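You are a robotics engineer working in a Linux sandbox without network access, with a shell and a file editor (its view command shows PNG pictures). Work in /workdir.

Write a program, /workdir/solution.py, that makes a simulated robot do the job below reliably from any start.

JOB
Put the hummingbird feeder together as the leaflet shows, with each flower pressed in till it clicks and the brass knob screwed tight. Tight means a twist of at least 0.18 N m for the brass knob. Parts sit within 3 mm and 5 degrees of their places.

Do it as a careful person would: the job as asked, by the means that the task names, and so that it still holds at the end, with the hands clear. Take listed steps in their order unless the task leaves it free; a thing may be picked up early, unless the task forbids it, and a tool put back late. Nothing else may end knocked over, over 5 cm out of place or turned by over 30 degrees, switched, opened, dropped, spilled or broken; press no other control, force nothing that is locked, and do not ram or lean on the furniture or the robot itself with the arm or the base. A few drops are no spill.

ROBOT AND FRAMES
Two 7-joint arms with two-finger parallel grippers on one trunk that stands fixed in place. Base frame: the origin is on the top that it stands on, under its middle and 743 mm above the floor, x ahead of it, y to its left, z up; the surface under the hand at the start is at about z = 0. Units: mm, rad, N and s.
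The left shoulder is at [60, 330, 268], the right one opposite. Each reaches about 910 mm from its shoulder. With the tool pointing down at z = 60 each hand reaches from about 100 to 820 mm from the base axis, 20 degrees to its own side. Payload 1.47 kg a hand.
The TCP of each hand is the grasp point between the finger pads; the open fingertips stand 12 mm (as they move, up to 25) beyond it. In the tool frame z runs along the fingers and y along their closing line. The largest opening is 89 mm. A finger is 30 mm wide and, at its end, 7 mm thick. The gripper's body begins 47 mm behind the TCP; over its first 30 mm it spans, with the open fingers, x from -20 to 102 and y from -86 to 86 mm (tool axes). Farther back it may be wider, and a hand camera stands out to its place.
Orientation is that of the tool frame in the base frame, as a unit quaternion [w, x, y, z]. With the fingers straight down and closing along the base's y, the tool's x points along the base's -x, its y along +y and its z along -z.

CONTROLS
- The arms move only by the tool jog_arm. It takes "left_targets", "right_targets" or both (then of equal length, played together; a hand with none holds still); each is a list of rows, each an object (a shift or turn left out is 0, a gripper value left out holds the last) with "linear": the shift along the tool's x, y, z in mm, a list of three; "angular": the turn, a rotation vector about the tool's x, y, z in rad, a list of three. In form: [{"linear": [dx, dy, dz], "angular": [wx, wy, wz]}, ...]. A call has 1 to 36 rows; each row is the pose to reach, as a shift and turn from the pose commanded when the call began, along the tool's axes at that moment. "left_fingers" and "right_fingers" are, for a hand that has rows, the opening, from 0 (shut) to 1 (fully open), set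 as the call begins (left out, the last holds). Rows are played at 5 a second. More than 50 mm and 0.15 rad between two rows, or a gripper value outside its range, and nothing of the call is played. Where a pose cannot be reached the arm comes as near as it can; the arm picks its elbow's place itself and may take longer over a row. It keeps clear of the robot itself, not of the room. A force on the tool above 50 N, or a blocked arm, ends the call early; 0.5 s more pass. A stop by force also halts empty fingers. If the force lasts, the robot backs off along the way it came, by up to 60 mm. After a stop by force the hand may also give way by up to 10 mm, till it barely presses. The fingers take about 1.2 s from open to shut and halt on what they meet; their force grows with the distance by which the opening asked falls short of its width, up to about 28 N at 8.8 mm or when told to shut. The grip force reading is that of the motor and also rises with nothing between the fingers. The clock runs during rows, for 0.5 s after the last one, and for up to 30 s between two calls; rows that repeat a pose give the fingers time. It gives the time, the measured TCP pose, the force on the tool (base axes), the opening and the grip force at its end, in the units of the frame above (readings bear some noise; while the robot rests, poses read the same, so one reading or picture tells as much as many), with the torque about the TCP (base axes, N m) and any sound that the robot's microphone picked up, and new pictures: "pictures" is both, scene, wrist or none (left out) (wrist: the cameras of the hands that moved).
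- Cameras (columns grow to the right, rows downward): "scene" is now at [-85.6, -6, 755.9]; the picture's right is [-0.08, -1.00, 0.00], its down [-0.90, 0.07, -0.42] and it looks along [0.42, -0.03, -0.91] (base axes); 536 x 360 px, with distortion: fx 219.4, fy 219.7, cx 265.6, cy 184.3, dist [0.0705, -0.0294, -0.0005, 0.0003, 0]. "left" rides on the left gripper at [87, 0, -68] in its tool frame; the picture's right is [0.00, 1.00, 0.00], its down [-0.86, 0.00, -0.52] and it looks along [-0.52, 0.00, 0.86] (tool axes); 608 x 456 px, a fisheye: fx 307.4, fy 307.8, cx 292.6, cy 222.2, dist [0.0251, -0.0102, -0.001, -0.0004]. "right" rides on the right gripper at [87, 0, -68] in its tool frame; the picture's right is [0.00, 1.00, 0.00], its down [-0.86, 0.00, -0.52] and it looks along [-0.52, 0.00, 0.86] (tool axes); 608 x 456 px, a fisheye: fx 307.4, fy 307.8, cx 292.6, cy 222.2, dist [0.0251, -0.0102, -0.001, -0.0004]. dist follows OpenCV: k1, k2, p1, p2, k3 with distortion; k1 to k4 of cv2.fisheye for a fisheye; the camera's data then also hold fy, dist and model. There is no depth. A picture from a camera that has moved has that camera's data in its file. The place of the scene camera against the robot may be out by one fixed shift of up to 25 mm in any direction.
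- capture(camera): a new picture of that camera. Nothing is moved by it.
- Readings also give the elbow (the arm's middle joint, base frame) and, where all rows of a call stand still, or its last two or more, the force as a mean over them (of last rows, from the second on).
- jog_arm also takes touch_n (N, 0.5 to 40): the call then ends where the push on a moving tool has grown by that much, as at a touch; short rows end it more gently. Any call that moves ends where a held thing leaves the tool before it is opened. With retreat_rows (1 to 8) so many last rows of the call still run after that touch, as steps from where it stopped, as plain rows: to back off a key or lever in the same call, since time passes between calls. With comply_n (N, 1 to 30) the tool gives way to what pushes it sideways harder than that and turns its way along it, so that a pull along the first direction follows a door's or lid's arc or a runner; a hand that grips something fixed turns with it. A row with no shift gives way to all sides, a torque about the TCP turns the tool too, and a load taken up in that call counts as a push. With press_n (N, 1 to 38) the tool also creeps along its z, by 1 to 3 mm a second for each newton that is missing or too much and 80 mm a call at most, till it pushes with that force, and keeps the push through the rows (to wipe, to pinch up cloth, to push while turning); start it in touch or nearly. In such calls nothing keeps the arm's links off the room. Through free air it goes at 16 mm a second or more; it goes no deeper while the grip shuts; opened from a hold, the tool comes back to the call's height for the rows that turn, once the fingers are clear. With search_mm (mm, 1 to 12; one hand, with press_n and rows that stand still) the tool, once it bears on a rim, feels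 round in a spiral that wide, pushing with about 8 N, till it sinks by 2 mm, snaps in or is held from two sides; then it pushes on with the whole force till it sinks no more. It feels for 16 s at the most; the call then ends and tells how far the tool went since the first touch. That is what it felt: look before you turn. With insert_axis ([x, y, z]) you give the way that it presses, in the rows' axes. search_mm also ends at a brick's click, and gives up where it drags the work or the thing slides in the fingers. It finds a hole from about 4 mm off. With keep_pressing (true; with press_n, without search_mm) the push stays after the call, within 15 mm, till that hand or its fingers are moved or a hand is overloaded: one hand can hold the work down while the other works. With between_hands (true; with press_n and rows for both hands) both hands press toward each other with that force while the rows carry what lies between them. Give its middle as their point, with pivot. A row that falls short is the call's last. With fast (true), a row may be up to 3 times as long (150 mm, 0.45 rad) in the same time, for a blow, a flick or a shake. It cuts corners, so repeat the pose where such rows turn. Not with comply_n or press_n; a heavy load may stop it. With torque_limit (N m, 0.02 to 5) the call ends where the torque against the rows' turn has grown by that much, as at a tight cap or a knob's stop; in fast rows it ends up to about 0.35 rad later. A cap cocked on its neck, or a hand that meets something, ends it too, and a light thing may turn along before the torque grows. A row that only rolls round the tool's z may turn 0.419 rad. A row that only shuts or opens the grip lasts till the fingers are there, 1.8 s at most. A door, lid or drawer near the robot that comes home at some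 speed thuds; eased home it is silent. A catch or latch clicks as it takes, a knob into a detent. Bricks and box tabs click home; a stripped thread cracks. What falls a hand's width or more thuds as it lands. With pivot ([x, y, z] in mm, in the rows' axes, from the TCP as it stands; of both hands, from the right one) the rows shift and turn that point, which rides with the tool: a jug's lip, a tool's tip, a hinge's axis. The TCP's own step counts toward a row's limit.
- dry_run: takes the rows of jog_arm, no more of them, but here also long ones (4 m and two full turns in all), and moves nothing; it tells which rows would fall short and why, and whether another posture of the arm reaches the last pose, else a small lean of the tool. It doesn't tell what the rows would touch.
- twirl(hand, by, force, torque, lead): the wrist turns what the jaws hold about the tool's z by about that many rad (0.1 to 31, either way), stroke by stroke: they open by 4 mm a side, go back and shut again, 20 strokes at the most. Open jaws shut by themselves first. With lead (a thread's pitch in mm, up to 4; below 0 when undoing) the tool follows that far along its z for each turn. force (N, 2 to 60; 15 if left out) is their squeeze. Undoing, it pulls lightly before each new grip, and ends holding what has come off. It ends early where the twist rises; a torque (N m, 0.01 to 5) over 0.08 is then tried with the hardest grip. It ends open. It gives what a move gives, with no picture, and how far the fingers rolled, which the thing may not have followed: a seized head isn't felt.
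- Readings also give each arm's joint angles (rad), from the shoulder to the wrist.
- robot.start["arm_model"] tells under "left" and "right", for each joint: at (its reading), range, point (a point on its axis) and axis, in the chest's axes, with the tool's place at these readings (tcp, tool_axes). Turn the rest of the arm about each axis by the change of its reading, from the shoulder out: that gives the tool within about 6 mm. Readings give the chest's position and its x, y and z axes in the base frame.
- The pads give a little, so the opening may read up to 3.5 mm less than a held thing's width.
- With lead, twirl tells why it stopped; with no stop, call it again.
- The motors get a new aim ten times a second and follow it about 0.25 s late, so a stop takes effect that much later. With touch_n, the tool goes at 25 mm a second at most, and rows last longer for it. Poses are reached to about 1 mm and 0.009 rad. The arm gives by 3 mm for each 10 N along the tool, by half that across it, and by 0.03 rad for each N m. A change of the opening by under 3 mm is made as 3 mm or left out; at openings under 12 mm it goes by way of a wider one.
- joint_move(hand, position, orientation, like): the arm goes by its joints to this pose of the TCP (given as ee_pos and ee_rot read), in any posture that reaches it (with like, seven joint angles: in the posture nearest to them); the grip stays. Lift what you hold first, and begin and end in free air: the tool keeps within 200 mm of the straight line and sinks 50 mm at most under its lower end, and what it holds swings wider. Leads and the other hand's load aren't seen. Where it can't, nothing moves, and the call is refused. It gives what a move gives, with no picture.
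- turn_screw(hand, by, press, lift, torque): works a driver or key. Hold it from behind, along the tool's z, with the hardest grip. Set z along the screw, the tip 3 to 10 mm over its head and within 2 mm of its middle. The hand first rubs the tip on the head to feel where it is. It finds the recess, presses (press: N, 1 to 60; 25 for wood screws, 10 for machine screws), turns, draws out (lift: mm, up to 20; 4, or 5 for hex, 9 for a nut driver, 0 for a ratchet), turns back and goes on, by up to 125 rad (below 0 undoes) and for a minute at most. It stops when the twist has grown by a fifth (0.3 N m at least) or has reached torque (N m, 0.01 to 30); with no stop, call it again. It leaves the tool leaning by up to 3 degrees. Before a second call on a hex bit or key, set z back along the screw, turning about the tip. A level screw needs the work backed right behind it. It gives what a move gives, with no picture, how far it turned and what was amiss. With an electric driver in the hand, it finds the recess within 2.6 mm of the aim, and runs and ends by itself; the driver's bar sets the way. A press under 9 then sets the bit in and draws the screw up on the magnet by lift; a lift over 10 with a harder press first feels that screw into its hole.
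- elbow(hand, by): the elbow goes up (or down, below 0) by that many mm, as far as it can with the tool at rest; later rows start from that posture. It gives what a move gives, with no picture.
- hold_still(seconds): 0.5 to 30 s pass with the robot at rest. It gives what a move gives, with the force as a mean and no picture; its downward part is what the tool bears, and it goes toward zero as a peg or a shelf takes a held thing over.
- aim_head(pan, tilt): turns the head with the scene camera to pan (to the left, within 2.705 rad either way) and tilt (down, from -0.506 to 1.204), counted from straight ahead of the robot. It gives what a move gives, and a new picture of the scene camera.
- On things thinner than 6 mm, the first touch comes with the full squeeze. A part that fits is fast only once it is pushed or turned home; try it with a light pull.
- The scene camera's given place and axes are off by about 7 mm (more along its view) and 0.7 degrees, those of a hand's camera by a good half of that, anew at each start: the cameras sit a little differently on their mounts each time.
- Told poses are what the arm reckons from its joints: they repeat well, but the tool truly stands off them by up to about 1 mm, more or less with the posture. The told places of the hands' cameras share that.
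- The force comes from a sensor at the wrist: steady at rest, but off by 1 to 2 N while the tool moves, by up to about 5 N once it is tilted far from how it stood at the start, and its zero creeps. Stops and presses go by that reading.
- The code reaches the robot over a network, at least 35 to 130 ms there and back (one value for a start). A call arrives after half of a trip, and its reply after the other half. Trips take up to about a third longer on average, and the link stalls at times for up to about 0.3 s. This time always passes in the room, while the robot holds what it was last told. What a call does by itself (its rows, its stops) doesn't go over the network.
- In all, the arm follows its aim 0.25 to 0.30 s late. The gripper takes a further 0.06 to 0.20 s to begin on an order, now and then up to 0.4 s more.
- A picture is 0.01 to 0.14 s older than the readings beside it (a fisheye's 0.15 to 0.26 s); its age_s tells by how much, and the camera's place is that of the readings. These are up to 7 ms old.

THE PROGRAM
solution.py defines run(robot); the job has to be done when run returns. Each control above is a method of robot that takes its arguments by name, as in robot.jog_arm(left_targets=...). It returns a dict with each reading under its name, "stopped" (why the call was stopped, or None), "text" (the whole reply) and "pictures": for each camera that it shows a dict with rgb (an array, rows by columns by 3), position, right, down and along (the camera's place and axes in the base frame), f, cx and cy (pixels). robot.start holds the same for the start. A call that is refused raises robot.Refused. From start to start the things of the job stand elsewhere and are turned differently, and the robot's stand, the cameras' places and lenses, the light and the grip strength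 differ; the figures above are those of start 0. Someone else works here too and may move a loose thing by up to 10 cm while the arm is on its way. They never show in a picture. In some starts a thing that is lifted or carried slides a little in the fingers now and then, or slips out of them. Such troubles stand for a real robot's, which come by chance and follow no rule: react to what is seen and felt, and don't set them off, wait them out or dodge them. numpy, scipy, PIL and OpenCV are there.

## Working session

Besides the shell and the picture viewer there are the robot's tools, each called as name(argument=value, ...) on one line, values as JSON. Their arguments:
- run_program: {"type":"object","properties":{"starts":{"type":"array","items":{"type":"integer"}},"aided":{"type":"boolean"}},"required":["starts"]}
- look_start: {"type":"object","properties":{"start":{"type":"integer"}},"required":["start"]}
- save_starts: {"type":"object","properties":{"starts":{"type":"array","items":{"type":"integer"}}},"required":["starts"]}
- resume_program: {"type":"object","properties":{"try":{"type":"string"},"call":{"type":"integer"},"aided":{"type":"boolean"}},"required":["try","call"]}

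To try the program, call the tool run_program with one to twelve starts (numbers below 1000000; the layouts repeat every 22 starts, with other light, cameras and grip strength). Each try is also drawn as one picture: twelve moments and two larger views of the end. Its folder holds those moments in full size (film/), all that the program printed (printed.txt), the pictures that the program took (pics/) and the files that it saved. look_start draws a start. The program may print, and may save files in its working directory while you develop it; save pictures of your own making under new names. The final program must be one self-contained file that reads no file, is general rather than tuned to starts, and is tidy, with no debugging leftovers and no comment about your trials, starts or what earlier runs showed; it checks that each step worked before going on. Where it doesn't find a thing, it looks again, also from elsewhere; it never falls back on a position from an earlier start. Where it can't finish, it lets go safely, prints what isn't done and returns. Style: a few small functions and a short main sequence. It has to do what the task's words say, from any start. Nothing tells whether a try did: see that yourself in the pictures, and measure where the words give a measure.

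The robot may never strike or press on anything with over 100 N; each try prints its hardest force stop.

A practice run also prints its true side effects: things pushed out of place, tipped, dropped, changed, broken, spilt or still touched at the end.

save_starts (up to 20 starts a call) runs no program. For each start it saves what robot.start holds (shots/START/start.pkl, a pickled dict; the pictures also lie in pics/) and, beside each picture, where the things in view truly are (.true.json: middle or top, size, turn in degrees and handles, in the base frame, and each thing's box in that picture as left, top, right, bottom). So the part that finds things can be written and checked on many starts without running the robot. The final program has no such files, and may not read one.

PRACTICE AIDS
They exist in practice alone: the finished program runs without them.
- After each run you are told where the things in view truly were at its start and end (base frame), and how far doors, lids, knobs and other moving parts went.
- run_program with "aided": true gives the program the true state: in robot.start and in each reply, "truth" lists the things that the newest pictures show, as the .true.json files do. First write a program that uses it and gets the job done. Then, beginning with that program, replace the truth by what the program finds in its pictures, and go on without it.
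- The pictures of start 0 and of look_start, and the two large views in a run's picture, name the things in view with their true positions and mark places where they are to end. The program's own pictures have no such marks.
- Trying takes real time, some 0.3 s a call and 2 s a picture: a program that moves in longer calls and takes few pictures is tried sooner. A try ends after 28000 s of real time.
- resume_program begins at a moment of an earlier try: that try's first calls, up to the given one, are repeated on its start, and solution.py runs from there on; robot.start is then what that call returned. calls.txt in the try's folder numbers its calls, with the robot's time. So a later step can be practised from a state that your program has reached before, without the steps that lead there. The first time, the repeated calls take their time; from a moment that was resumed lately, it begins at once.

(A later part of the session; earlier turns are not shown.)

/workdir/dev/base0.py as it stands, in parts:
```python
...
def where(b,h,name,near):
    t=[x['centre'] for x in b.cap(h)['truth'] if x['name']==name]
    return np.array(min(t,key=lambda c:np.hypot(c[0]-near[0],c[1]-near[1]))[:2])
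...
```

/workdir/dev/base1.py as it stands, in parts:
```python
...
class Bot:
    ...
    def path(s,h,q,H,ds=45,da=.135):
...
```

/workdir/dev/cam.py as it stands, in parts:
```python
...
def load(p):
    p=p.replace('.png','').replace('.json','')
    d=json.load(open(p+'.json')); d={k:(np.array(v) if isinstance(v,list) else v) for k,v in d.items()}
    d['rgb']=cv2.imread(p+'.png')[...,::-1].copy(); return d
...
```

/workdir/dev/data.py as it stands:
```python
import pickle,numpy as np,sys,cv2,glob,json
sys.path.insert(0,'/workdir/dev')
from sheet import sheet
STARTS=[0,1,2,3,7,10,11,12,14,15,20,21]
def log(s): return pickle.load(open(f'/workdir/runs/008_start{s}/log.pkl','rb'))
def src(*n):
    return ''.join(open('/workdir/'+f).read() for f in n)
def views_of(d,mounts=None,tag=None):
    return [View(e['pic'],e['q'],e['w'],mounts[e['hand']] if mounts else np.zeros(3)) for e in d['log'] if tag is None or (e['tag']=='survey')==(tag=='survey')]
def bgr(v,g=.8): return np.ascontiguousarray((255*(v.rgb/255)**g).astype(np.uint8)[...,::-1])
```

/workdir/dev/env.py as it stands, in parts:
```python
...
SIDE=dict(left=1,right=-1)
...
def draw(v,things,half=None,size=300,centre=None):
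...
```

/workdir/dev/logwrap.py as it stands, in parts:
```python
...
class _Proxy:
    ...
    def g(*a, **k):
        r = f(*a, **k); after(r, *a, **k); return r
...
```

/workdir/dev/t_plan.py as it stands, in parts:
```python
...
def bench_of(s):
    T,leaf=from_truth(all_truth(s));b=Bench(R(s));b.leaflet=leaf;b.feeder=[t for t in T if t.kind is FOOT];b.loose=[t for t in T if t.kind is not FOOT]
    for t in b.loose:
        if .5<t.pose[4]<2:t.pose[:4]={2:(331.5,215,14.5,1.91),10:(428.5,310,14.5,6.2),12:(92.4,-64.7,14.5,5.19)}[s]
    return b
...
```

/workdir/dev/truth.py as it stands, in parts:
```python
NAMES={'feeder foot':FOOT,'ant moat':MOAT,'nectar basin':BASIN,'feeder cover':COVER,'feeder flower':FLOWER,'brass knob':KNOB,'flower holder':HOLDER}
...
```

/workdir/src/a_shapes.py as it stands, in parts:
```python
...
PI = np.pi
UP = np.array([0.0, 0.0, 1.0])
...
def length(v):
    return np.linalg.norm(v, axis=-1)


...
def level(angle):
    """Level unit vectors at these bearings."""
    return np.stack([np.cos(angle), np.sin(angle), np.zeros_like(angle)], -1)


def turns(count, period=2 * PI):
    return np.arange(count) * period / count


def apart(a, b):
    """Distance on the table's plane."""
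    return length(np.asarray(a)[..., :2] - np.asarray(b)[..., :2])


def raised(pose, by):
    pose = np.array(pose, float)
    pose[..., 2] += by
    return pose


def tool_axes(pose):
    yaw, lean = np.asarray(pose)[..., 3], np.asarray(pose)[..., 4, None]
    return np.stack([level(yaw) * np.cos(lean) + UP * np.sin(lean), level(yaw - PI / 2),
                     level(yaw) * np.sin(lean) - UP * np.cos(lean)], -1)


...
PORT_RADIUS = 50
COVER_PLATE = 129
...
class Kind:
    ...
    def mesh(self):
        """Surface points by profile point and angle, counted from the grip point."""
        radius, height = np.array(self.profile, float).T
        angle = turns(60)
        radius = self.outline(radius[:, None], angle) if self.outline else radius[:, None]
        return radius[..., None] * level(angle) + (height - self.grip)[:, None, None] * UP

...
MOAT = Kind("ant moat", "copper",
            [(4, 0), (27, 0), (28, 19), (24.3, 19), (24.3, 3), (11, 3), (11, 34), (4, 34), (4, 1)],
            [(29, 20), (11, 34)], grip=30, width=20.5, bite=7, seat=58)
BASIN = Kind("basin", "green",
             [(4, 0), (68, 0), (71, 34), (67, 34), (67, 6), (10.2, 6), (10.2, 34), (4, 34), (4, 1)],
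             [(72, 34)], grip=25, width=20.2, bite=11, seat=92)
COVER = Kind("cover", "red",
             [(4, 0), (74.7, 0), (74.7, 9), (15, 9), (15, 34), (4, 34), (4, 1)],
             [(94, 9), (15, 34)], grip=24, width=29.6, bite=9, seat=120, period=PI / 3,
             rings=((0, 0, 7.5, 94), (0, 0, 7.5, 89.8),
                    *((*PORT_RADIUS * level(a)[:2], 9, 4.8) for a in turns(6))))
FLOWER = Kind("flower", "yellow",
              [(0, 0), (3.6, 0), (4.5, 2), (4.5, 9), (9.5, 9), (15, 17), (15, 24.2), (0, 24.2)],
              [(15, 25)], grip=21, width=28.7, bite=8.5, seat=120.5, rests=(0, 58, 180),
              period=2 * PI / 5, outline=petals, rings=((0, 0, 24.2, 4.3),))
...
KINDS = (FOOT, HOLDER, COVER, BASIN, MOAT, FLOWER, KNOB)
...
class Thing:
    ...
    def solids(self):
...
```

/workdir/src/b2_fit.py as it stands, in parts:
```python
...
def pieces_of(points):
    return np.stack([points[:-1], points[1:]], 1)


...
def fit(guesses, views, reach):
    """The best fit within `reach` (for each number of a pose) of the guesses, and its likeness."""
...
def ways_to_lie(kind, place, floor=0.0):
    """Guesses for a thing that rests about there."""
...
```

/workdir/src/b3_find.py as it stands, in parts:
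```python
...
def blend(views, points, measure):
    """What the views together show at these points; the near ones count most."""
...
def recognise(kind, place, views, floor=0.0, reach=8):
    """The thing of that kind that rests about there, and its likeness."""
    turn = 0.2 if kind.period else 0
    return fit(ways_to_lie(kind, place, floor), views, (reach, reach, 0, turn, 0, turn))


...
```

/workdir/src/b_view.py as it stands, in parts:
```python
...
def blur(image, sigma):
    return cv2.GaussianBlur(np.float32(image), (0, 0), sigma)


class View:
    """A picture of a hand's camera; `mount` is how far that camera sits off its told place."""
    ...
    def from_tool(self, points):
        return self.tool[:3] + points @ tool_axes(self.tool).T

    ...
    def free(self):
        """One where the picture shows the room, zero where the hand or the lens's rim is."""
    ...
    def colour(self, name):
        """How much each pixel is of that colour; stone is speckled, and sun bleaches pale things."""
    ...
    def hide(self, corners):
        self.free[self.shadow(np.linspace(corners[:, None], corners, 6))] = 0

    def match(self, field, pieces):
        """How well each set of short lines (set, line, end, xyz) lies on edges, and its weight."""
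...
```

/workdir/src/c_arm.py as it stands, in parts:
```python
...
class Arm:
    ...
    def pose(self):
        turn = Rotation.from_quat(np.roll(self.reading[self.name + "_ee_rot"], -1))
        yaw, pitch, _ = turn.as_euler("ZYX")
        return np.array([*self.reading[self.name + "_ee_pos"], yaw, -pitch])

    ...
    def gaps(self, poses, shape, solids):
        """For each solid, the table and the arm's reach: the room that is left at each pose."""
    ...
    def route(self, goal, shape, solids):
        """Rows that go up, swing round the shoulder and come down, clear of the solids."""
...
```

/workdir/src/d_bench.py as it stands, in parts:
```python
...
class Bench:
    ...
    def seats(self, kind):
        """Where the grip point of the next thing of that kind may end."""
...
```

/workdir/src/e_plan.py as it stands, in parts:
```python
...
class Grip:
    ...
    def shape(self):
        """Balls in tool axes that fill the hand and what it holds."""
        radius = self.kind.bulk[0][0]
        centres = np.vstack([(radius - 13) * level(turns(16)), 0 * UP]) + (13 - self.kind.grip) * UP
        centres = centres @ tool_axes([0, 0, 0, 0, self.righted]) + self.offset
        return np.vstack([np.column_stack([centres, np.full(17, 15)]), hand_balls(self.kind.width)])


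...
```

```bash
cd /workdir; echo "-- 10"; dev/lg 10 10 72 78;  dev/lg 10 10 245 250; echo "-- 13"; dev/lg 10 13 62 84; dev/lg 10 13 294 304; echo "-- 14"; dev/lg 10 14 186 197; dev/lg 10 14 219 221
```

```text
-- 10
 115.5 #75 l 2 [363.4 -307.2 91.3] F [0. -0.2 0.2] w 41.1 
 118.7 #76 l 13 touch_n=4 [368.3 -317.9 42.7] F [-0.2 -0.2 0.2] w 41.1 
 120.0 #77 l 1 fingers=0.0 [368.3 -318. 43.1] F [0.1 -0.3 0.7] w 29.9 
 120.0 #78 fit cover [367.79 -316.49 24. 0.14 0. 0.24] 0.61 v [15] TRUE [368.0, -316.0, 17.0] tilt 0 yaw 82.0
 120.0 #78 TOOK cover off [-6.27 0. 18.11]
 123.2 #79 l 9 [222.4 -284.5 88.3] F [3. 0.6 -0.3] w 29.2 | STOP9 the arm was blocked; 
Looking again, because STOP9 the arm was blocked; 
 369.8 #252 fit flower [225.83 -29.5 141.41 0. 0. 0.78] 0.69 v [49] TRUE [225.0, -30.0, 134.0] tilt 0 yaw -80.0
 369.8 #252 INSTALLED flower
 369.8 #254 PLAN flower [431.45 308.49 14.84 5.93 1.01 0.46] left [388.72 -0.07 32.42 -0.28 -0.45] off [-8. 0. 23.39] -> [476.61 -1.14 165.56 0. 0.56] 
 373.7 #255 l 15 fingers=0.46 [477.3 290.7 94.7] F [-0.5 0.4 0.2] w 40.5
 373.7 #256 fit brass knob [432.55 308.89 9. 0. 0. 0.] 0.21 v [50] TRUE [465.0, -478.0, 13.0] tilt 0 yaw -133.0
Looking again, because the flower is not where it was.
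-- 13
 109.5 #52 PLAN cover [175.27 -585.96 24. -0.21 0. 0.29] right [280.72 -1.15 40.03 0. 0.] off [-0. 0. 16.03] -> [186.79 -0.05 160.03 0. 0.] 
 114.0 #53 r 17 fingers=0.47 [174.8 -585.6 109.9] F [0.2 0.2 -0.3] w 41.6 
 114.0 #54 fit cover [176.5 -584.58 24. -0.17 0. 0.26] 0.62 v [14] TRUE [177.0, -584.0, 17.0] tilt 0 yaw 65.0
 115.5 #55 r 2 [176.3 -585.4 90.2] F [0.4 0. 0.1] w 41.6 
 118.7 #56 r 13 touch_n=4 [176.3 -584.3 39.8] F [0.2 -0.1 -0.3] w 41.6 
 120.0 #57 r 1 fingers=0.0 [176.4 -584.4 39.9] F [-0.6 0.2 1.4] w 29.3 
 120.0 #58 fit cover [176.32 -584.04 24. -0.17 0. 0.26] 0.58 v [15] TRUE [176.0, -584.0, 17.0] tilt 0 yaw 65.0
 120.0 #58 TOOK cover off [-0.27 0. 15.9]
 123.8 #59 r 14 [167.4 -444.3 222.9] F [9.3 -5.2 -0.7] w 29.3 the right upper arm leant on something, up to 11 N
 123.8 #60 fit basin [247.08 -342.05 117. 0. 0. 0.] 0.26 v [16] TRUE [247.0, -339.0, 109.0] tilt 0 yaw 89.0
 123.8 #60 SEAT [247.08 -342.05 144.] goal [247.34 -342.06 159.9 -0.05 0.]
 125.6 #61 r 5 [243.7 -339.6 220.6] F [0. 0. -1.1] w 29.7 the right upper arm leant on something, up to 18 N
 126.6 #62 r 2 [247.9 -342.6 218.2] F [0. 0.2 -1.1] w 29.7 
 129.2 #63 r 33 touch_n=3 [248.1 -342.6 202.] F [-0.2 0. 0.] w 29.7 STOP10 touch 
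 146.4 #64 r 2 press_n=10 search_mm=3 [250.9 -342.5 201.3] F [-0.3 2.4 5.2] w 29.7 went: [2.7, -0.2, -0.6]
 147.4 #65 r 24 touch_n=3 [250. -342.7 201.3] F [0.4 0.4 0.1] w 29.7 STOP2 touch 
 164.6 #66 r 2 press_n=10 search_mm=4 [249.5 -342.5 200.8] F [-2.1 1.1 7.8] w 29.7 went: [-0.6, 0.7, -0.5]
 165.8 #67 r 24 touch_n=3 [250. -342.8 200.4] F [-0.3 -0.1 0.8] w 29.3 STOP3 touch 
 180.9 #68 r 2 press_n=10 search_mm=5 [243.4 -338.9 192.3] F [-1.3 0.1 0.4] w 29.3 went: [-6.2, 3.5, -8.2] | STOP2 sank 
 182.0 #69 r 20 touch_n=3 [243.5 -338.7 192.3] F [-0.7 0.3 0.4] w 29.3 STOP3 touch 
 190.1 #70 r 2 press_n=10 search_mm=6 [243.3 -338.7 189.7] F [-1.9 0.2 0.4] w 29.3 went: [-0.6, 0.2, -2.6] | STOP2 sank 
 191.1 #71 r 18 touch_n=3 [243.3 -338.7 189.7] F [-1.3 0.2 0.1] w 29.3 STOP3 touch 
Looking again, because the cover did not go to its seat.
 570.8 #269 r 2 [513.5 93.5 87.1] F [0.2 0.3 0.2] w 40.5 
 574.0 #270 r 13 touch_n=4 [513.5 93.8 38.2] F [0.1 0.2 0.] w 40.5 
 575.4 #271 r 1 fingers=0.0 [513. 94.2 37.9] F [0.3 -0.2 0.1] w 27.5 
 575.4 #272 fit flower [512.33 94.79 21. -0.23 0. -0.08] 0.48 v [64] TRUE [513.0, 94.0, 13.0] tilt 0 yaw 151.0
 575.4 #272 TOOK flower off [-0.06 0. 16.9]
 580.6 #273 r 22 [199. -324.9 218.6] F [0.1 0. -0.2] w 27.5 
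 580.6 #274 fit cover [247.61 -339.11 144. -0.23 0. 0.52] 0.45 v [65] TRUE [247.0, -338.0, 137.0] tilt 0 yaw -170.0
 580.6 #274 SEAT [199.75 -353.6 141.5] goal [199.79 -353.55 158.4 0.87 0.]
 582.4 #275 r 2 [200.4 -353.9 218.5] F [0.2 0.2 0.1] w 27.5 
 583.5 #276 r 3 [199.5 -353.6 176.9] F [0.1 0. 0.4] w 27.5 
 585.6 #277 r 13 touch_n=3 [199.9 -353.8 167.3] F [0.1 0. 0.8] w 27.5 STOP8 touch 
-- 14
 308.3 #164 l 2 [379.8 708.9 86.9] F [-0.1 0.2 0.1] w 41.6 
 311.6 #165 l 13 touch_n=4 [379.9 709.7 37.8] F [0.1 0.3 0.] w 41.6 
 313.0 #166 l 1 fingers=0.0 [380. 709.7 37.9] F [-0.1 0.2 0.1] w 28.4 
 313.0 #167 fit flower [380.37 708.74 21. 0.29 0. 0.87] 0.50 v [39] TRUE [380.0, 709.0, 13.0] tilt 0 yaw -128.0
 313.0 #167 TOOK flower off [-0.96 0. 16.9]
 317.9 #168 l 20 [188.7 302.8 219.8] F [0.2 0.2 0.1] w 28.4 
 317.9 #169 fit cover [231.14 273.35 144. -0.06 0. 0.12] 0.44 v [40] TRUE [232.0, 273.0, 137.0] tilt 0 yaw -4.0
 317.9 #169 SEAT [181.22 270.49 141.5] goal [182.02 271.02 158.4 0.58 0.]
 319.8 #170 l 2 [181.5 271.2 219.7] F [0. 0.4 0.2] w 28.4 
 321.1 #171 l 3 [182.2 270.8 177.1] F [0.1 0. 0.] w 28.4 
 323.2 #172 l 13 touch_n=3 [182.3 270.5 167.6] F [0.2 0.5 0.8] w 28.4 STOP7 touch 
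 340.5 #173 l 2 press_n=10 search_mm=3 [185.2 270.6 166.6] F [0.1 1.4 7.] w 28.4 went: [2.7, 0.3, -0.5]
 436.2 #200 r 11 fingers=1.0 [587.6 -142.7 309.9] F [-0.3 -0.4 0.2] w 88.9 
 439.4 #202 r 10 fingers=1.0 [334.9 -152.4 307.5] F [-0.3 -0.4 0.2] w 88.9 the right forearm leant on something, up to 66 N | hardest press of base, trunk or arm so far: 63 N | STOP8 the arm
Looking again, because STOP8 the arm was blocked (forearm on something outside); 
```

```bash
cd /workdir; export OMP_NUM_THREADS=1; cat >> dev/env.py <<'E'
def L(run,s): return pickle.load(open('/workdir/runs/%03d_start%d/log.pkl'%(run,s),'rb'))
def V(l,i):
    e=l['views'][i];m=e['mount']
    if m is None: m=next((x['mount'] for x in l['views'] if x['hand']==e['hand'] and x['mount'] is not None),np.zeros(3))
    v=View(dict(e['pic'],rgb=cv2.imdecode(e['png'],1)),e['q'],e['w'],m);v.e=e;return v
def save(ims,cols,name='v/a.png'):
    h,w=ims[0].shape[:2];ims=list(ims)+[np.zeros_like(ims[0])]*(-len(ims)%cols)
    cv2.imwrite('/workdir/'+name,np.vstack([np.hstack(ims[i:i+cols]) for i in range(0,len(ims),cols)]))
E
cat > v/t.py <<'E'
exec(open('/workdir/dev/env.py').read())
for s in (0,1,2,4,10,11,13,14,16,20,21):
    l=L(10,s);o=''
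    for h,sd in SIDE.items():
        A=[]
        for n,hh,opt,r in l['calls']:
            if n=='jog_arm':
                e=np.array(r[h+'_elbow'])-(60,330*sd,268);p=np.array(r[h+'_ee_pos'])-(60,330*sd,268);b=np.arctan2(p[1],p[0])
                A.append((e@level(b+PI/2)*sd,r[h+'_elbow'][1]*sd,r[h+'_elbow'][0],r[h+'_elbow'][2],*r[h+'_joint angles']))
        A=np.array(A);o+=' %s side %4.0f..%4.0f ymax %3.0f xmin %4.0f zmin %3.0f j1 %.1f..%.1f j3 %.1f..%.1f|'%(h[0],A[:,0].min(),A[:,0].max(),A[:,1].max(),A[:,2].min(),A[:,3].min(),A[:,4].min(),A[:,4].max(),A[:,6].min(),A[:,6].max())
    print(s,o)
l=L(10,14)
for i,(n,hh,opt,r) in enumerate(l['calls']):
    if n=='jog_arm' and hh=='right' and i<215:print(i+1,r['right_ee_pos'],r['right_elbow'],r['right_joint angles'])
l=L(10,13)
for i in (58,60):r=l['calls'][i][3];print(r['right_ee_pos'],r['right_elbow'],r['right_joint angles'])
save([bgr(V(l,16)),cv2.resize(cv2.imread(sorted(glob.glob('runs/010_start13/film/*'))[2]),(608,456))],2)
E
python v/t.py
```

```text
0  l side  -33.. 181 ymax 534 xmin -198 zmin 387 j1 0.0..1.4 j3 -1.1..0.2| r side   -0.. 174 ymax 572 xmin -197 zmin 410 j1 0.0..1.3 j3 -1.1..0.2|
1  l side  -15..  87 ymax 458 xmin -197 zmin 407 j1 -0.4..0.7 j3 -0.4..0.4| r side -116.. 138 ymax 495 xmin -181 zmin 389 j1 -1.1..0.9 j3 -0.7..0.9|
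2  l side  -43.. 291 ymax 627 xmin -181 zmin 250 j1 -0.3..2.2 j3 -1.9..0.4| r side -130.. 214 ymax 568 xmin -179 zmin 398 j1 -0.9..1.2 j3 -0.8..0.8|
4  l side  -79.. 110 ymax 523 xmin -163 zmin 399 j1 -0.5..0.9 j3 -0.4..0.5| r side  -95.. 206 ymax 541 xmin -196 zmin 357 j1 -0.0..1.6 j3 -1.1..0.1|
10  l side  -58.. 114 ymax 472 xmin -181 zmin 406 j1 -0.5..1.2 j3 -0.5..0.7| r side -199.. 185 ymax 498 xmin -209 zmin 372 j1 -0.3..0.8 j3 -0.6..1.3|
11  l side -205.. 221 ymax 568 xmin -199 zmin 399 j1 -0.3..3.0 j3 -1.8..0.3| r side  -61.. 213 ymax 550 xmin -217 zmin 365 j1 -0.6..2.0 j3 -1.8..0.5|
13  l side   -5.. 189 ymax 499 xmin -210 zmin 381 j1 -0.1..1.0 j3 -0.7..0.1| r side -118.. 186 ymax 524 xmin -221 zmin 348 j1 -1.4..0.9 j3 -1.0..0.8|
14  l side -195.. 121 ymax 446 xmin -234 zmin 313 j1 -1.5..0.5 j3 -0.8..0.7| r side  -11..  58 ymax 446 xmin -188 zmin 409 j1 -0.5..0.7 j3 -0.5..0.2|
16  l side -202.. 296 ymax 625 xmin -193 zmin 226 j1 -2.1..0.8 j3 -0.4..2.5| r side -121..  90 ymax 511 xmin -183 zmin 390 j1 -0.6..0.8 j3 -0.4..1.1|
20  l side -124.. 170 ymax 486 xmin -177 zmin 334 j1 -0.6..3.0 j3 -1.9..0.4| r side -234.. 282 ymax 566 xmin -203 zmin 323 j1 -2.9..0.4 j3 0.1..2.9|
21  l side  -10.. 174 ymax 561 xmin -189 zmin 417 j1 -0.2..1.1 j3 -0.6..0.3| r side -189.. 224 ymax 556 xmin -202 zmin 283 j1 0.1..2.6 j3 -2.7..0.1|
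1 [435.2, -386.5, 304.8] [-58.9, -338.0, 541.0] [0.012, -0.586, -0.133, 2.442, -0.099, 0.981, 0.079]
8 [565.4, -86.9, 308.8] [77.8, -318.0, 565.0] [0.333, -0.106, 0.112, 2.171, 0.023, 0.482, -0.014]
10 [276.2, -408.7, 305.2] [-171.9, -254.0, 437.9] [-0.271, -1.134, 0.22, 2.7, -0.204, 1.36, 1.117]
12 [436.1, -386.5, 305.6] [-98.0, -362.0, 519.1] [0.124, -0.742, -0.236, 2.615, -0.271, 0.764, 0.204]
200 [587.6, -142.7, 309.9] [101.0, -324.0, 562.9] [0.733, -0.042, -0.456, 2.016, 0.332, 0.745, -0.716]
202 [334.9, -152.4, 307.5] [-85.0, -446.0, 499.9] [0.634, -0.852, -0.145, 2.621, 0.094, 0.995, -0.56]
203 [435.7, -387.1, 304.5] [-58.0, -343.0, 541.2] [0.038, -0.585, -0.155, 2.438, -0.119, 0.984, 0.098]
[167.4, -444.3, 222.9] [-203.9, -248.2, 378.0] [-0.353, -1.363, -0.288, 2.876, -0.291, 1.597, -0.365]
[243.7, -339.6, 220.6] [-176.0, -298.1, 446.0] [-0.126, -1.107, 0.042, 2.834, 0.051, 1.431, -0.072]
```

View /workdir/v/a.png

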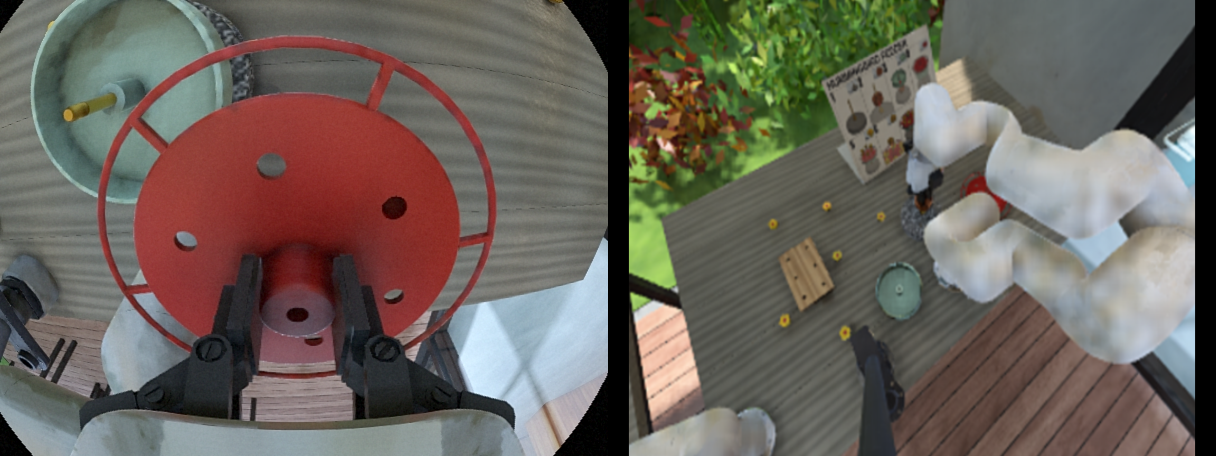

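```bash
cd /workdir; export OMP_NUM_THREADS=1; cat > dev/st.py <<'E'
import re,sys,glob,os
run=int(sys.argv[1])
for d in sorted(glob.glob('/workdir/runs/%03d_start*'%run),key=lambda d:int(d.split('start')[1])):
    f=d+'/dev.txt' if os.path.exists(d+'/dev.txt') else d+'/printed.txt'
    o='';g=None
    for l in open(f):
        num=lambda s:[float(x) for x in re.findall(r'-?\d+\.?\d*',s)]
        if 'TOOK' in l: k=l.split('TOOK ')[1].split(' off')[0].split()[-1][0];g=None;o+=' '+k.upper()
        elif 'SEAT' in l: g=num(l.split('goal')[1]);o+=('(%.1f)'%g[4] if abs(g[4])>.05 else '')+':'
        elif 'INSTALLED' in l: g=None
        elif 'Looking again' in l: o+='!';g=None
        elif g and 'touch_n' in l: o+='t%.0f'%(num(re.search(r'\[(.*?)\]',l)[1])[2]-g[2])+('*' if 'snap' in l else '')
        elif g and 'search_mm' in l: o+='s'+('*' if 'snap' in l else '')
        elif g and 'press_n' in l: o+='p'+('*' if 'snap' in l else '')
    print(d.split('start')[1],o[:260])
E
python dev/st.py 10; cat > v/t.py <<'E'
exec(open('/workdir/dev/env.py').read())
NM={k.name:n for n,k in NAMES.items()};KN={k.name:k for k in KINDS}
for s in (0,1,2,4,10,11,13,14,16,20,21):
    l=L(10,s);o=''
    for i,e in enumerate(l['views']):
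        if e['held']:
            k=KN[e['held'][0]];A=tool_axes(e['q']);c=e['q'][:3]+A@e['held'][1]+(max(h for r,h in k.profile)/2+.4*(k is FLOWER)-k.grip)*UP
            t=min((t for t in e['truth'] if t['name']==NM[k.name]),key=lambda t:length(t['centre']-c));d=(t['centre']-c)@tool_axes(e['q']*(1,1,1,1,0))
            if length(d)>2 or t['tilt']>2:o+=' %s#%d(%.0f,%.0f,%.0f|%d)'%(k.name[:3],i,*d,t['tilt'])
    print(s,o)
E
python v/t.py
```

```text
0 ! M:t96s B:t76s C:t41s F:t1pp* F(-0.5):t2pp* F! F(-0.2):t12st4pp* F:t2pp* F:t2pp*!
1 ! M:t96s B:t75s C:t28s F:t2p* F:t9sp* F:t9sp* F:t1p* F:t9st8st8st8st8! F:t2p* F:t9st8st8st8spp* K:t14s
2  M:t48t15 B:t15t-0! C:t42st28s F:t9spp* F:t2p* F:t3pp* F:t1p* F F:t9spp* F(-0.5):t10s!!
4  M:t49t16 B:t62s C(0.5):t34s F:t8spp*! F:t24st24st24st24st24! F:t24st24st24st24st24!
10  M:t109st15 B:t62s C! C:t42s F:t9spp* F(0.2):t3pp* F:t9spp* F(-0.2):t9spp* F:t2p*!!
11  M:t96s B:t62s C:t42s F:t1pp* F:t2pp* F:t1pp* F! F:t9spp*! F(-0.5):t25st25st25st25st13!
12  M:t49t15 B:t16t0 C(0.7):t42s F:t8s* F:t9st8spp* F:t9spp* F F:t8sp* F:t7spp*!! F(0.6):t3pp* K K K K K
13  M:t110st20s B(-0.2):t75s C:t42st41st40st32st30! C:t49st6st6st6st6! C:t43st43st43st43s F(-0.2):t1p* F:t2pp* F:t1p* F:t1pp* F:t1pp* F:t9st8st8st8st9!
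14  M:t110st18 B:t76s C:t43st28st19s F:t2pp* F:t1pp* F:t2pp* F:t1pp* F:t2pp* F:t9st8st8st7st7!! F:t1pp* K:t8
16  M:t96s B:t62s C C:t42s F:t9st7st6sppp*! F:t1p* F:t9spp* F(0.2):t24st24st24st23st23! F:t9spp* F:t24st24st24st24st24!
20  M:t48t48s B:t75s C(0.5):t42s F:t7spp* F:t1pp* F:t2p* F F:t1pp*! F(-0.5):t9sp* F!!
21  M:t110st16 B:t76s C! C(0.7):t42s F:t8spp* F:t9spp* F:t9spp* F:t1p*! F:t9st8st8st8st8!
0  flo#47(-3,0,0|0) flo#55(-2,-0,0|2)
1  flo#39(-2,0,0|0) flo#59(-2,1,0|0) flo#63(-2,-1,-1|0)
2  flo#30(-3,-0,-0|0) flo#54(-0,1,1|6)
4  flo#45(-0,1,0|3)
10  flo#36(-2,-0,2|1) flo#44(-3,0,0|1)
11 
13  cov#29(0,-0,6|0) cov#41(2,-0,-0|0) flo#45(-0,-0,-1|4)
14 
16  flo#67(-2,-0,-1|0)
20 
21  cov#24(8,-1,-3|67) flo#37(-2,-2,0|1) flo#41(-3,-1,-1|1)
```

```bash
cd /workdir; export OMP_NUM_THREADS=1; dev/lg 10 21 91 108 | grep -v dry; dev/lg 10 13 116 122; cat > v/t.py <<'E'
exec(open('/workdir/dev/env.py').read())
a=L(10,13);b=L(10,21)
save([cv2.resize(bgr(v),None,fx=.66,fy=.66) for v in (V(a,28),V(a,29),V(a,41),V(b,23),V(b,24),V(b,33))],3)
E
python v/t.py
```

```text
 162.7 #72 r 2 [807.2 -46.4 82.1] F [-0.5 -0.7 -0.8] w 41.1 
 165.9 #73 r 13 touch_n=4 [839.4 -51.3 42.9] F [-0.4 -0.7 -0.8] w 41.1 
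 167.3 #74 r 1 fingers=0.0 [840.2 -51. 43.8] F [-0.9 -1.2 0.7] w 30.0 
 167.3 #75 fit cover [846.17 -52.86 24. 0.02 0. 0.41] 0.61 v [23] TRUE [846.0, -51.0, 17.0] tilt 0 yaw 86.0
 167.3 #75 TOOK cover off [-8.36 0. 18.99]
 172.2 #76 r 19 [539.3 -276.7 224.6] F [0. -0.9 -1.7] w 28.8 
 172.2 #77 fit basin [604.21 -145.31 117. 0. 0. 0.] 0.14 v [24] TRUE [601.0, -146.0, 109.0] tilt 0 yaw -120.0
Looking again, because the feeder is not where it was.
 173.5 #78 r 2 [539.6 -277.1 240.] F [0.1 -0.8 -1.8] w 28.8 
 177.9 #79 r 18 [841.3 -51.8 83.] F [-0.4 -1. -2.1] w 28.8 
 180.4 #80 r 8 touch_n=3 [840.1 -51.6 55.2] F [-0.5 -0.9 -2.] w 28.8 STOP8 touch 
 182.3 #81 r 10 touch_n=3 [840.5 -51.5 49.7] F [-0.4 -0.8 -2.2] w 28.8 STOP7 touch 
 183.4 #82 r 1 fingers=0.43 [840.8 -51.1 51.6] F [-0.4 -0.9 -1.2] w 37.5 
 184.8 #83 r 4 [794.8 -43.6 105.] F [-0.6 -0.8 -0.9] w 37.5 
 189.2 #84 r 17 [435.9 -385.5 306.2] F [-0.3 -0.3 -0.7] w 37.5 
 192.8 #85 l 15 fingers=1.0 [539.6 41.8 310.2] F [-0.1 0.1 -0.1] w 88.8 
 197.4 #87 l 19 fingers=1.0 [282.8 389.9 304.2] F [0. -0.2 -0.4] w 88.8 
 200.6 #89 l 12 fingers=1.0 [439.8 353. 304.5] F [0.1 -0.3 -0.2] w 88.8 
 251.9 #103 fit cover [178.21 -587.46 24. 0.01 0. 0.67] 0.63 v [27] TRUE [178.0, -587.0, 17.0] tilt 0 yaw 99.0
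 253.6 #104 r 2 [178.2 -587.1 89.7] F [-0.1 0.1 0.3] w 41.1 
 256.8 #105 r 13 touch_n=4 [178.6 -588. 40.1] F [0.1 0.2 0.] w 41.1 
 258.1 #106 r 1 fingers=0.0 [178.6 -588.1 40.1] F [0.2 -0.1 0.] w 28.8 
 258.1 #107 fit cover [178.08 -586.82 24. 0.01 0. 0.67] 0.58 v [28] TRUE [178.0, -587.0, 17.0] tilt 0 yaw 99.0
 258.1 #107 TOOK cover off [-1.39 0. 16.1]
 261.9 #108 r 14 [168.1 -444.4 221.8] F [3.8 -1.3 -1.9] w 28.8 the right upper arm leant on something, up to 5 N
```

View /workdir/v/a.png

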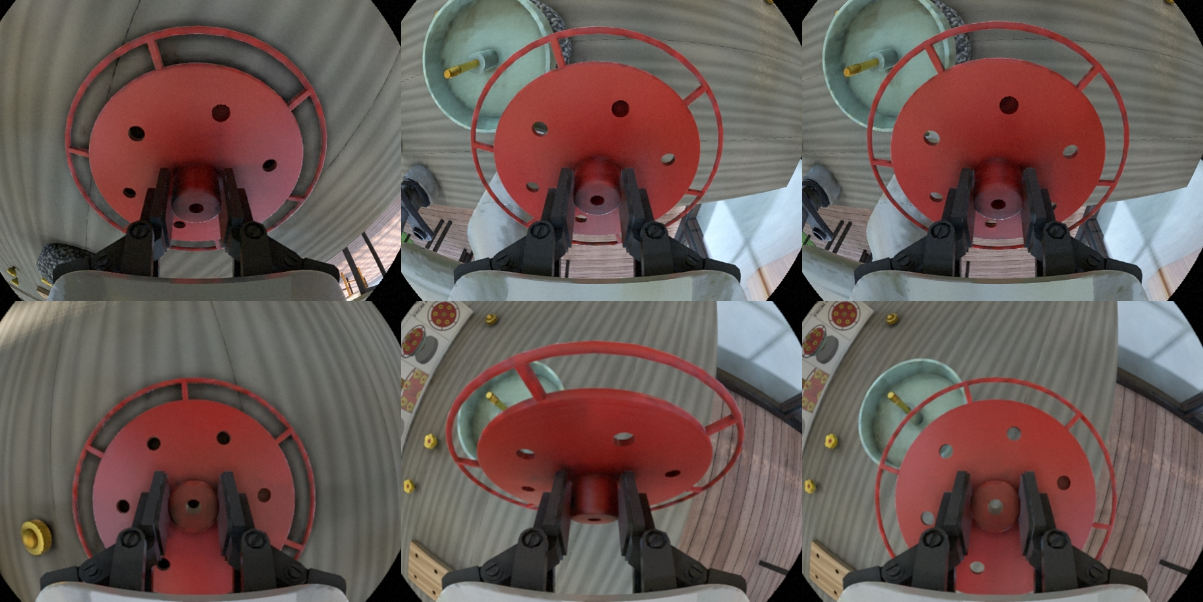

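```bash
cd /workdir; export OMP_NUM_THREADS=1; grep -A3 "TOOK cover" runs/010_start21/printed.txt | cut -c1-120; cat > v/t.py <<'E'
__name__='x'
exec(open('/workdir/dev/t_plan.py').read())
b=bench_of(21);l=L(10,21)
for k in (MOAT,BASIN):
    b.loose=[t for t in b.loose if t.kind is not k];b.feeder.append(Thing(k,np.array([*b.seats(k)[0],0,0,0])))
b.loose=[t for t in b.loose if t.kind is not COVER]
arm=b.arms[1];arm.reading=l['calls'][73][3];b.arms[0].reading=arm.reading
g=Grip(arm,COVER,arm.pose,np.array([-8.36,0,19]),.72)
R_=np.array(arm.route(l['views'][24]['q'],g.shape,b.solids()+b.arms[0].solids))
print(np.column_stack([R_,arm.gaps(R_,g.shape,b.solids())[0],arm.gaps(R_,g.shape,b.solids())[1:].min(0)])[:12]);print(l['calls'][75][3]['text'][-600:])
E
python v/t.py
```

```text
 167.3 #75 TOOK cover off [-8.36  0.   18.99]
 172.2 #76    . r jog 19  [ 539.3 -276.7  224.6] F [ 0.  -0.9 -1.7] w 28.8 
 172.2 #77   fit basin [ 604.21 -145.31  117.      0.      0.      0.  ] 0.14 v [24] TRUE [601.0, -146.0, 109.0] tilt 0 
Looking again, because the feeder is not where it was.
--
 244.9 #105 TOOK cover off [-9.07  0.   19.17]
 249.8 #106    . r jog 19  [ 538.5 -275.8  226.1] F [-0.1 -0.8 -2. ] w 28.8 
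 249.8 #107   fit basin [ 601.11 -149.32  117.      0.      0.      0.  ] 0.34 v [33] TRUE [600.0, -146.0, 109.0] tilt 0
 249.8 #107 SEAT [ 601.11 -149.32  144.  ] goal [ 595.59 -151.16  164.39    0.32    0.72]
[[ 814.91  -60.04   75.42   -0.16    0.72   24.06   26.74]
 [ 789.62  -69.09  107.04   -0.16    0.72   38.13   43.73]
 [ 764.33  -78.13  138.66   -0.16    0.72   51.35   15.7 ]
 [ 739.04  -87.18  170.28   -0.16    0.72   63.57   -0.73]
 [ 713.75  -96.22  201.9    -0.16    0.72   74.65   30.21]
 [ 688.46 -105.26  233.52   -0.16    0.72   84.43   25.65]
 [ 663.17 -114.31  265.14   -0.16    0.72   92.75   52.43]
 [ 637.88 -123.35  296.76   -0.16    0.72   99.43   87.34]
 [ 612.59 -132.39  328.38   -0.16    0.72  104.32  115.64]
 [ 587.3  -141.44  360.     -0.16    0.72  107.31  146.23]
 [ 578.72 -177.88  360.     -0.04    0.72  122.5   149.14]
 [ 567.75 -212.67  360.      0.08    0.72  134.99  146.31]]
.283, 2.602, -0.309, 1.175, 0.281]
left_elbow: [-144.9, 356.0, 482.0]
right_ee_pos: [539.3, -276.7, 224.6]
right_ee_rot: [-0.059, 0.923, 0.152, 0.348]
right_force: [0.0, -0.9, -1.7]
right_mean force: [0.11, -0.77, -2.12]
right_ft_torque: [0.13, -0.02, 0.08]
right_width: 28.8
right_grasp_force: 24.0
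right_joint angles: [1.316, -0.784, -1.297, 2.519, -1.36, 0.435, 0.679]
right_elbow: [58.9, -533.0, 486.0]
right joints allow a turn about the tool's z of: [4.014, -3.665]
chest position: [0.1, -0.0, 268.0]
chest axes: [[1.0, 0.0, 0.0], [0.0, 1.0, 0.0], [0.0, 0.0, 1.0]]
head pan, tilt: [0.01, 1.019]
```

```bash
cd /workdir; export OMP_NUM_THREADS=1; cat >> dev/env.py <<'E'
NM={k.name:n for n,k in NAMES.items()};KN={k.name:k for k in KINDS}
def true_of(e,k,c): return min((t for t in e['truth'] if t['name']==NM[k.name]),key=lambda t:length(t['centre']-c[:3]))
E
cat > v/t.py <<'E'
exec(open('/workdir/dev/env.py').read())
E_=[];ims=[]
for s in (0,1,2,4,10,11,13,14,16,20,21):
    l=L(10,s)
    for i,e in enumerate(l['views']):
        if e['held'] and e['held'][0]=='flower' and abs(e['held'][2]-l['views'][i-1]['q'][4])<.1:
            k=FLOWER;A=tool_axes(e['q']);c=e['q'][:3]+A@e['held'][1];t=true_of(e,k,c)
            xt=(t['centre']-c)@level(e['q'][3])
            v0,v1,v2=V(l,i-2),V(l,i-1),V(l,i);c1=v1.from_tool(e['held'][1])
            th,_=fit(ways_to_lie(k,c1)[:4],[v0],(5,5,0,0,0,.2))
            xn=(th.pose[:3]-c1)@level(v1.tool[3])
            h1,s1=fit(ways_to_lie(k,c1)[:4],[v1],(3,3,0,0,0,.2));x1=(h1.pose[:3]-c1)@level(v1.tool[3])
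            h2,s2=fit(ways_to_lie(k,c,c[2]-21)[:4],[v2],(3,3,0,0,0,.2));x2=(h2.pose[:3]-c)@level(v2.tool[3])
            E_.append((s,0-xt,xn-xt,x1-xt,x2-xt,s1,s2))
            if abs(xt)>2 and len(ims)<12: ims+=[draw(v1,[h1],size=200),draw(v2,[h2],size=200)]
E_=np.array(E_);print(len(E_),E_.mean(0),E_.std(0));
for s in np.unique(E_[:,0]):print(E_[E_[:,0]==s].mean(0)[:5],E_[E_[:,0]==s].std(0)[1:5])
save(ims,6)
E
python v/t.py
```

```text
58 [10.34  0.84  0.37  0.86  0.75  0.4   0.38] [7.17 1.04 0.66 1.17 1.03 0.08 0.07]
[0.   1.24 0.43 1.08 1.75] [0.99 0.46 1.06 1.27]
[1.   1.36 1.05 1.57 0.89] [0.97 0.23 0.55 0.68]
[2.   0.95 0.24 0.88 0.24] [1.04 0.68 1.03 0.55]
[ 4.    0.13  0.46 -0.41  1.18] [1.3  0.21 1.5  1.82]
[10.    1.2   0.18  1.24  1.6 ] [1.37 0.51 1.32 0.76]
[11.    0.24 -0.27  0.24  0.11] [0.32 0.54 0.06 0.54]
[13.    0.98  0.75  1.11  0.7 ] [0.51 0.43 0.62 0.56]
[14.    0.84  0.56  0.9   0.86] [0.47 0.26 0.59 0.48]
[16.    0.91  0.    0.73  0.26] [0.71 0.6  1.06 1.04]
[20.   -0.53 -0.43 -0.71 -0.24] [0.6  0.8  0.5  0.72]
[21.    1.28  0.69  1.83  0.99] [1.1  0.4  1.38 0.75]
```

View /workdir/v/a.png

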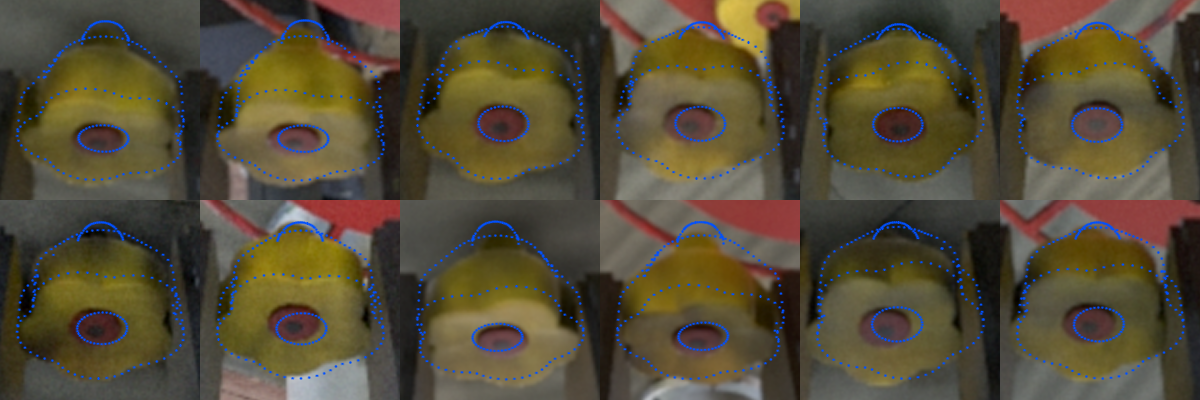

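```bash
cd /workdir; export OMP_NUM_THREADS=1; cat >> src/b3_find.py <<'E'

def read_ports(cover, views):
    """The cover's six ports, how far each shows a flower, and how far each shows at all."""
    ports = cover.pose[:3] * (1, 1, 0) + PORT_RADIUS * level(turns(720))
    circle, bloom = pieces_of(level(np.linspace(0, 2 * PI, 25))), FLOWER.seat + 24.2
    petal = raised(ports[:, None] + 9 * level(turns(12)), bloom)
    seen = blend(views, petal, lambda view: view.free).mean(1)
    yellow = blend(views, petal, lambda view: view.colour("yellow")).mean(1) / (seen + 0.01)
    pieces = np.where(yellow[:, None, None, None] > 0.5,
                      raised(4.3 * circle, bloom), raised(4.8 * circle, COVER_PLATE)) + ports[:, None, None]
    clear = sum(view.match(blur(view.edges * view.free[..., None], 1), pieces)[0] for view in views)
    turn = np.argmax(clear.reshape(6, -1).sum(0))
    return ports[turn::120], yellow[turn::120], seen[turn::120]

E
cat > v/t.py <<'E'
exec(open('/workdir/dev/env.py').read())
import os
C=pickle.load(open('v/cov.pkl','rb')) if os.path.exists('v/cov.pkl') else {}
E_=[];bad=[]
for s in (0,1,2,4,10,11,13,14,16,20,21):
    l=L(10,s);o=''
    for i,e in enumerate(l['views']):
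        c=[t for t in e['truth'] if t['name']=='feeder cover' and 130<t['centre'][2]<140]
        if not c or apart(c[0]['centre'],e['q'])>100 or e['q'][2]>280 or e['q'][2]<190: continue
        c=c[0];v=V(l,i)
        if e['held']: v.hide(v.from_tool(e['held'][1])+KN[e['held'][0]].mesh[:,::6].reshape(-1,3))
        if (s,i) not in C: t,sc=recognise(COVER,np.array(c['centre']),[v],120);C[s,i]=t.pose,sc
        t=Thing(COVER,C[s,i][0]);P,y,seen=read_ports(t,[v]);d=P[0]-t.pose[:3]
        err=(np.degrees(np.arctan2(d[1],d[0]))-c['yaw']+30)%60-30
        F=[f['centre'] for f in e['truth'] if f['name']=='feeder flower' and 130<f['centre'][2]<145]
        full=np.array([any(apart(f,p)<20 for f in F) for p in P])
        E_.append((err,*(t.pose[:2]-c['centre'][:2]),C[s,i][1],np.append(y[full&(seen>.5)],1).min(),np.append(y[~full&(seen>.5)],0).max()))
        if abs(err)>2.5 or E_[-1][4]<.65 or E_[-1][5]>.35:o+=' #%d(n%d e%.0f %.2f %.2f)'%(i,len(F),err,*E_[-1][4:]);t.pose[3:]=0,0,np.arctan2(d[1],d[0]);bad.append(draw(v,[t],size=250))
    print(s,o)
pickle.dump(C,open('v/cov.pkl','wb'))
E_=np.array(E_);print(len(E_),E_.mean(0),E_.std(0),E_.min(0));save(bad[:15],5)
E
python v/t.py
```

```text
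0 
1 
2 
4 
10 
11 
13  #57(n3 e1 0.47 0.00) #65(n5 e0 0.64 0.00)
14 
16 
20 
21 
120 [ 0.08 -0.07 -0.13  0.51  0.95  0.  ] [0.44 0.67 0.86 0.06 0.08 0.  ] [-1.   -1.91 -2.87  0.35  0.47  0.  ]
```

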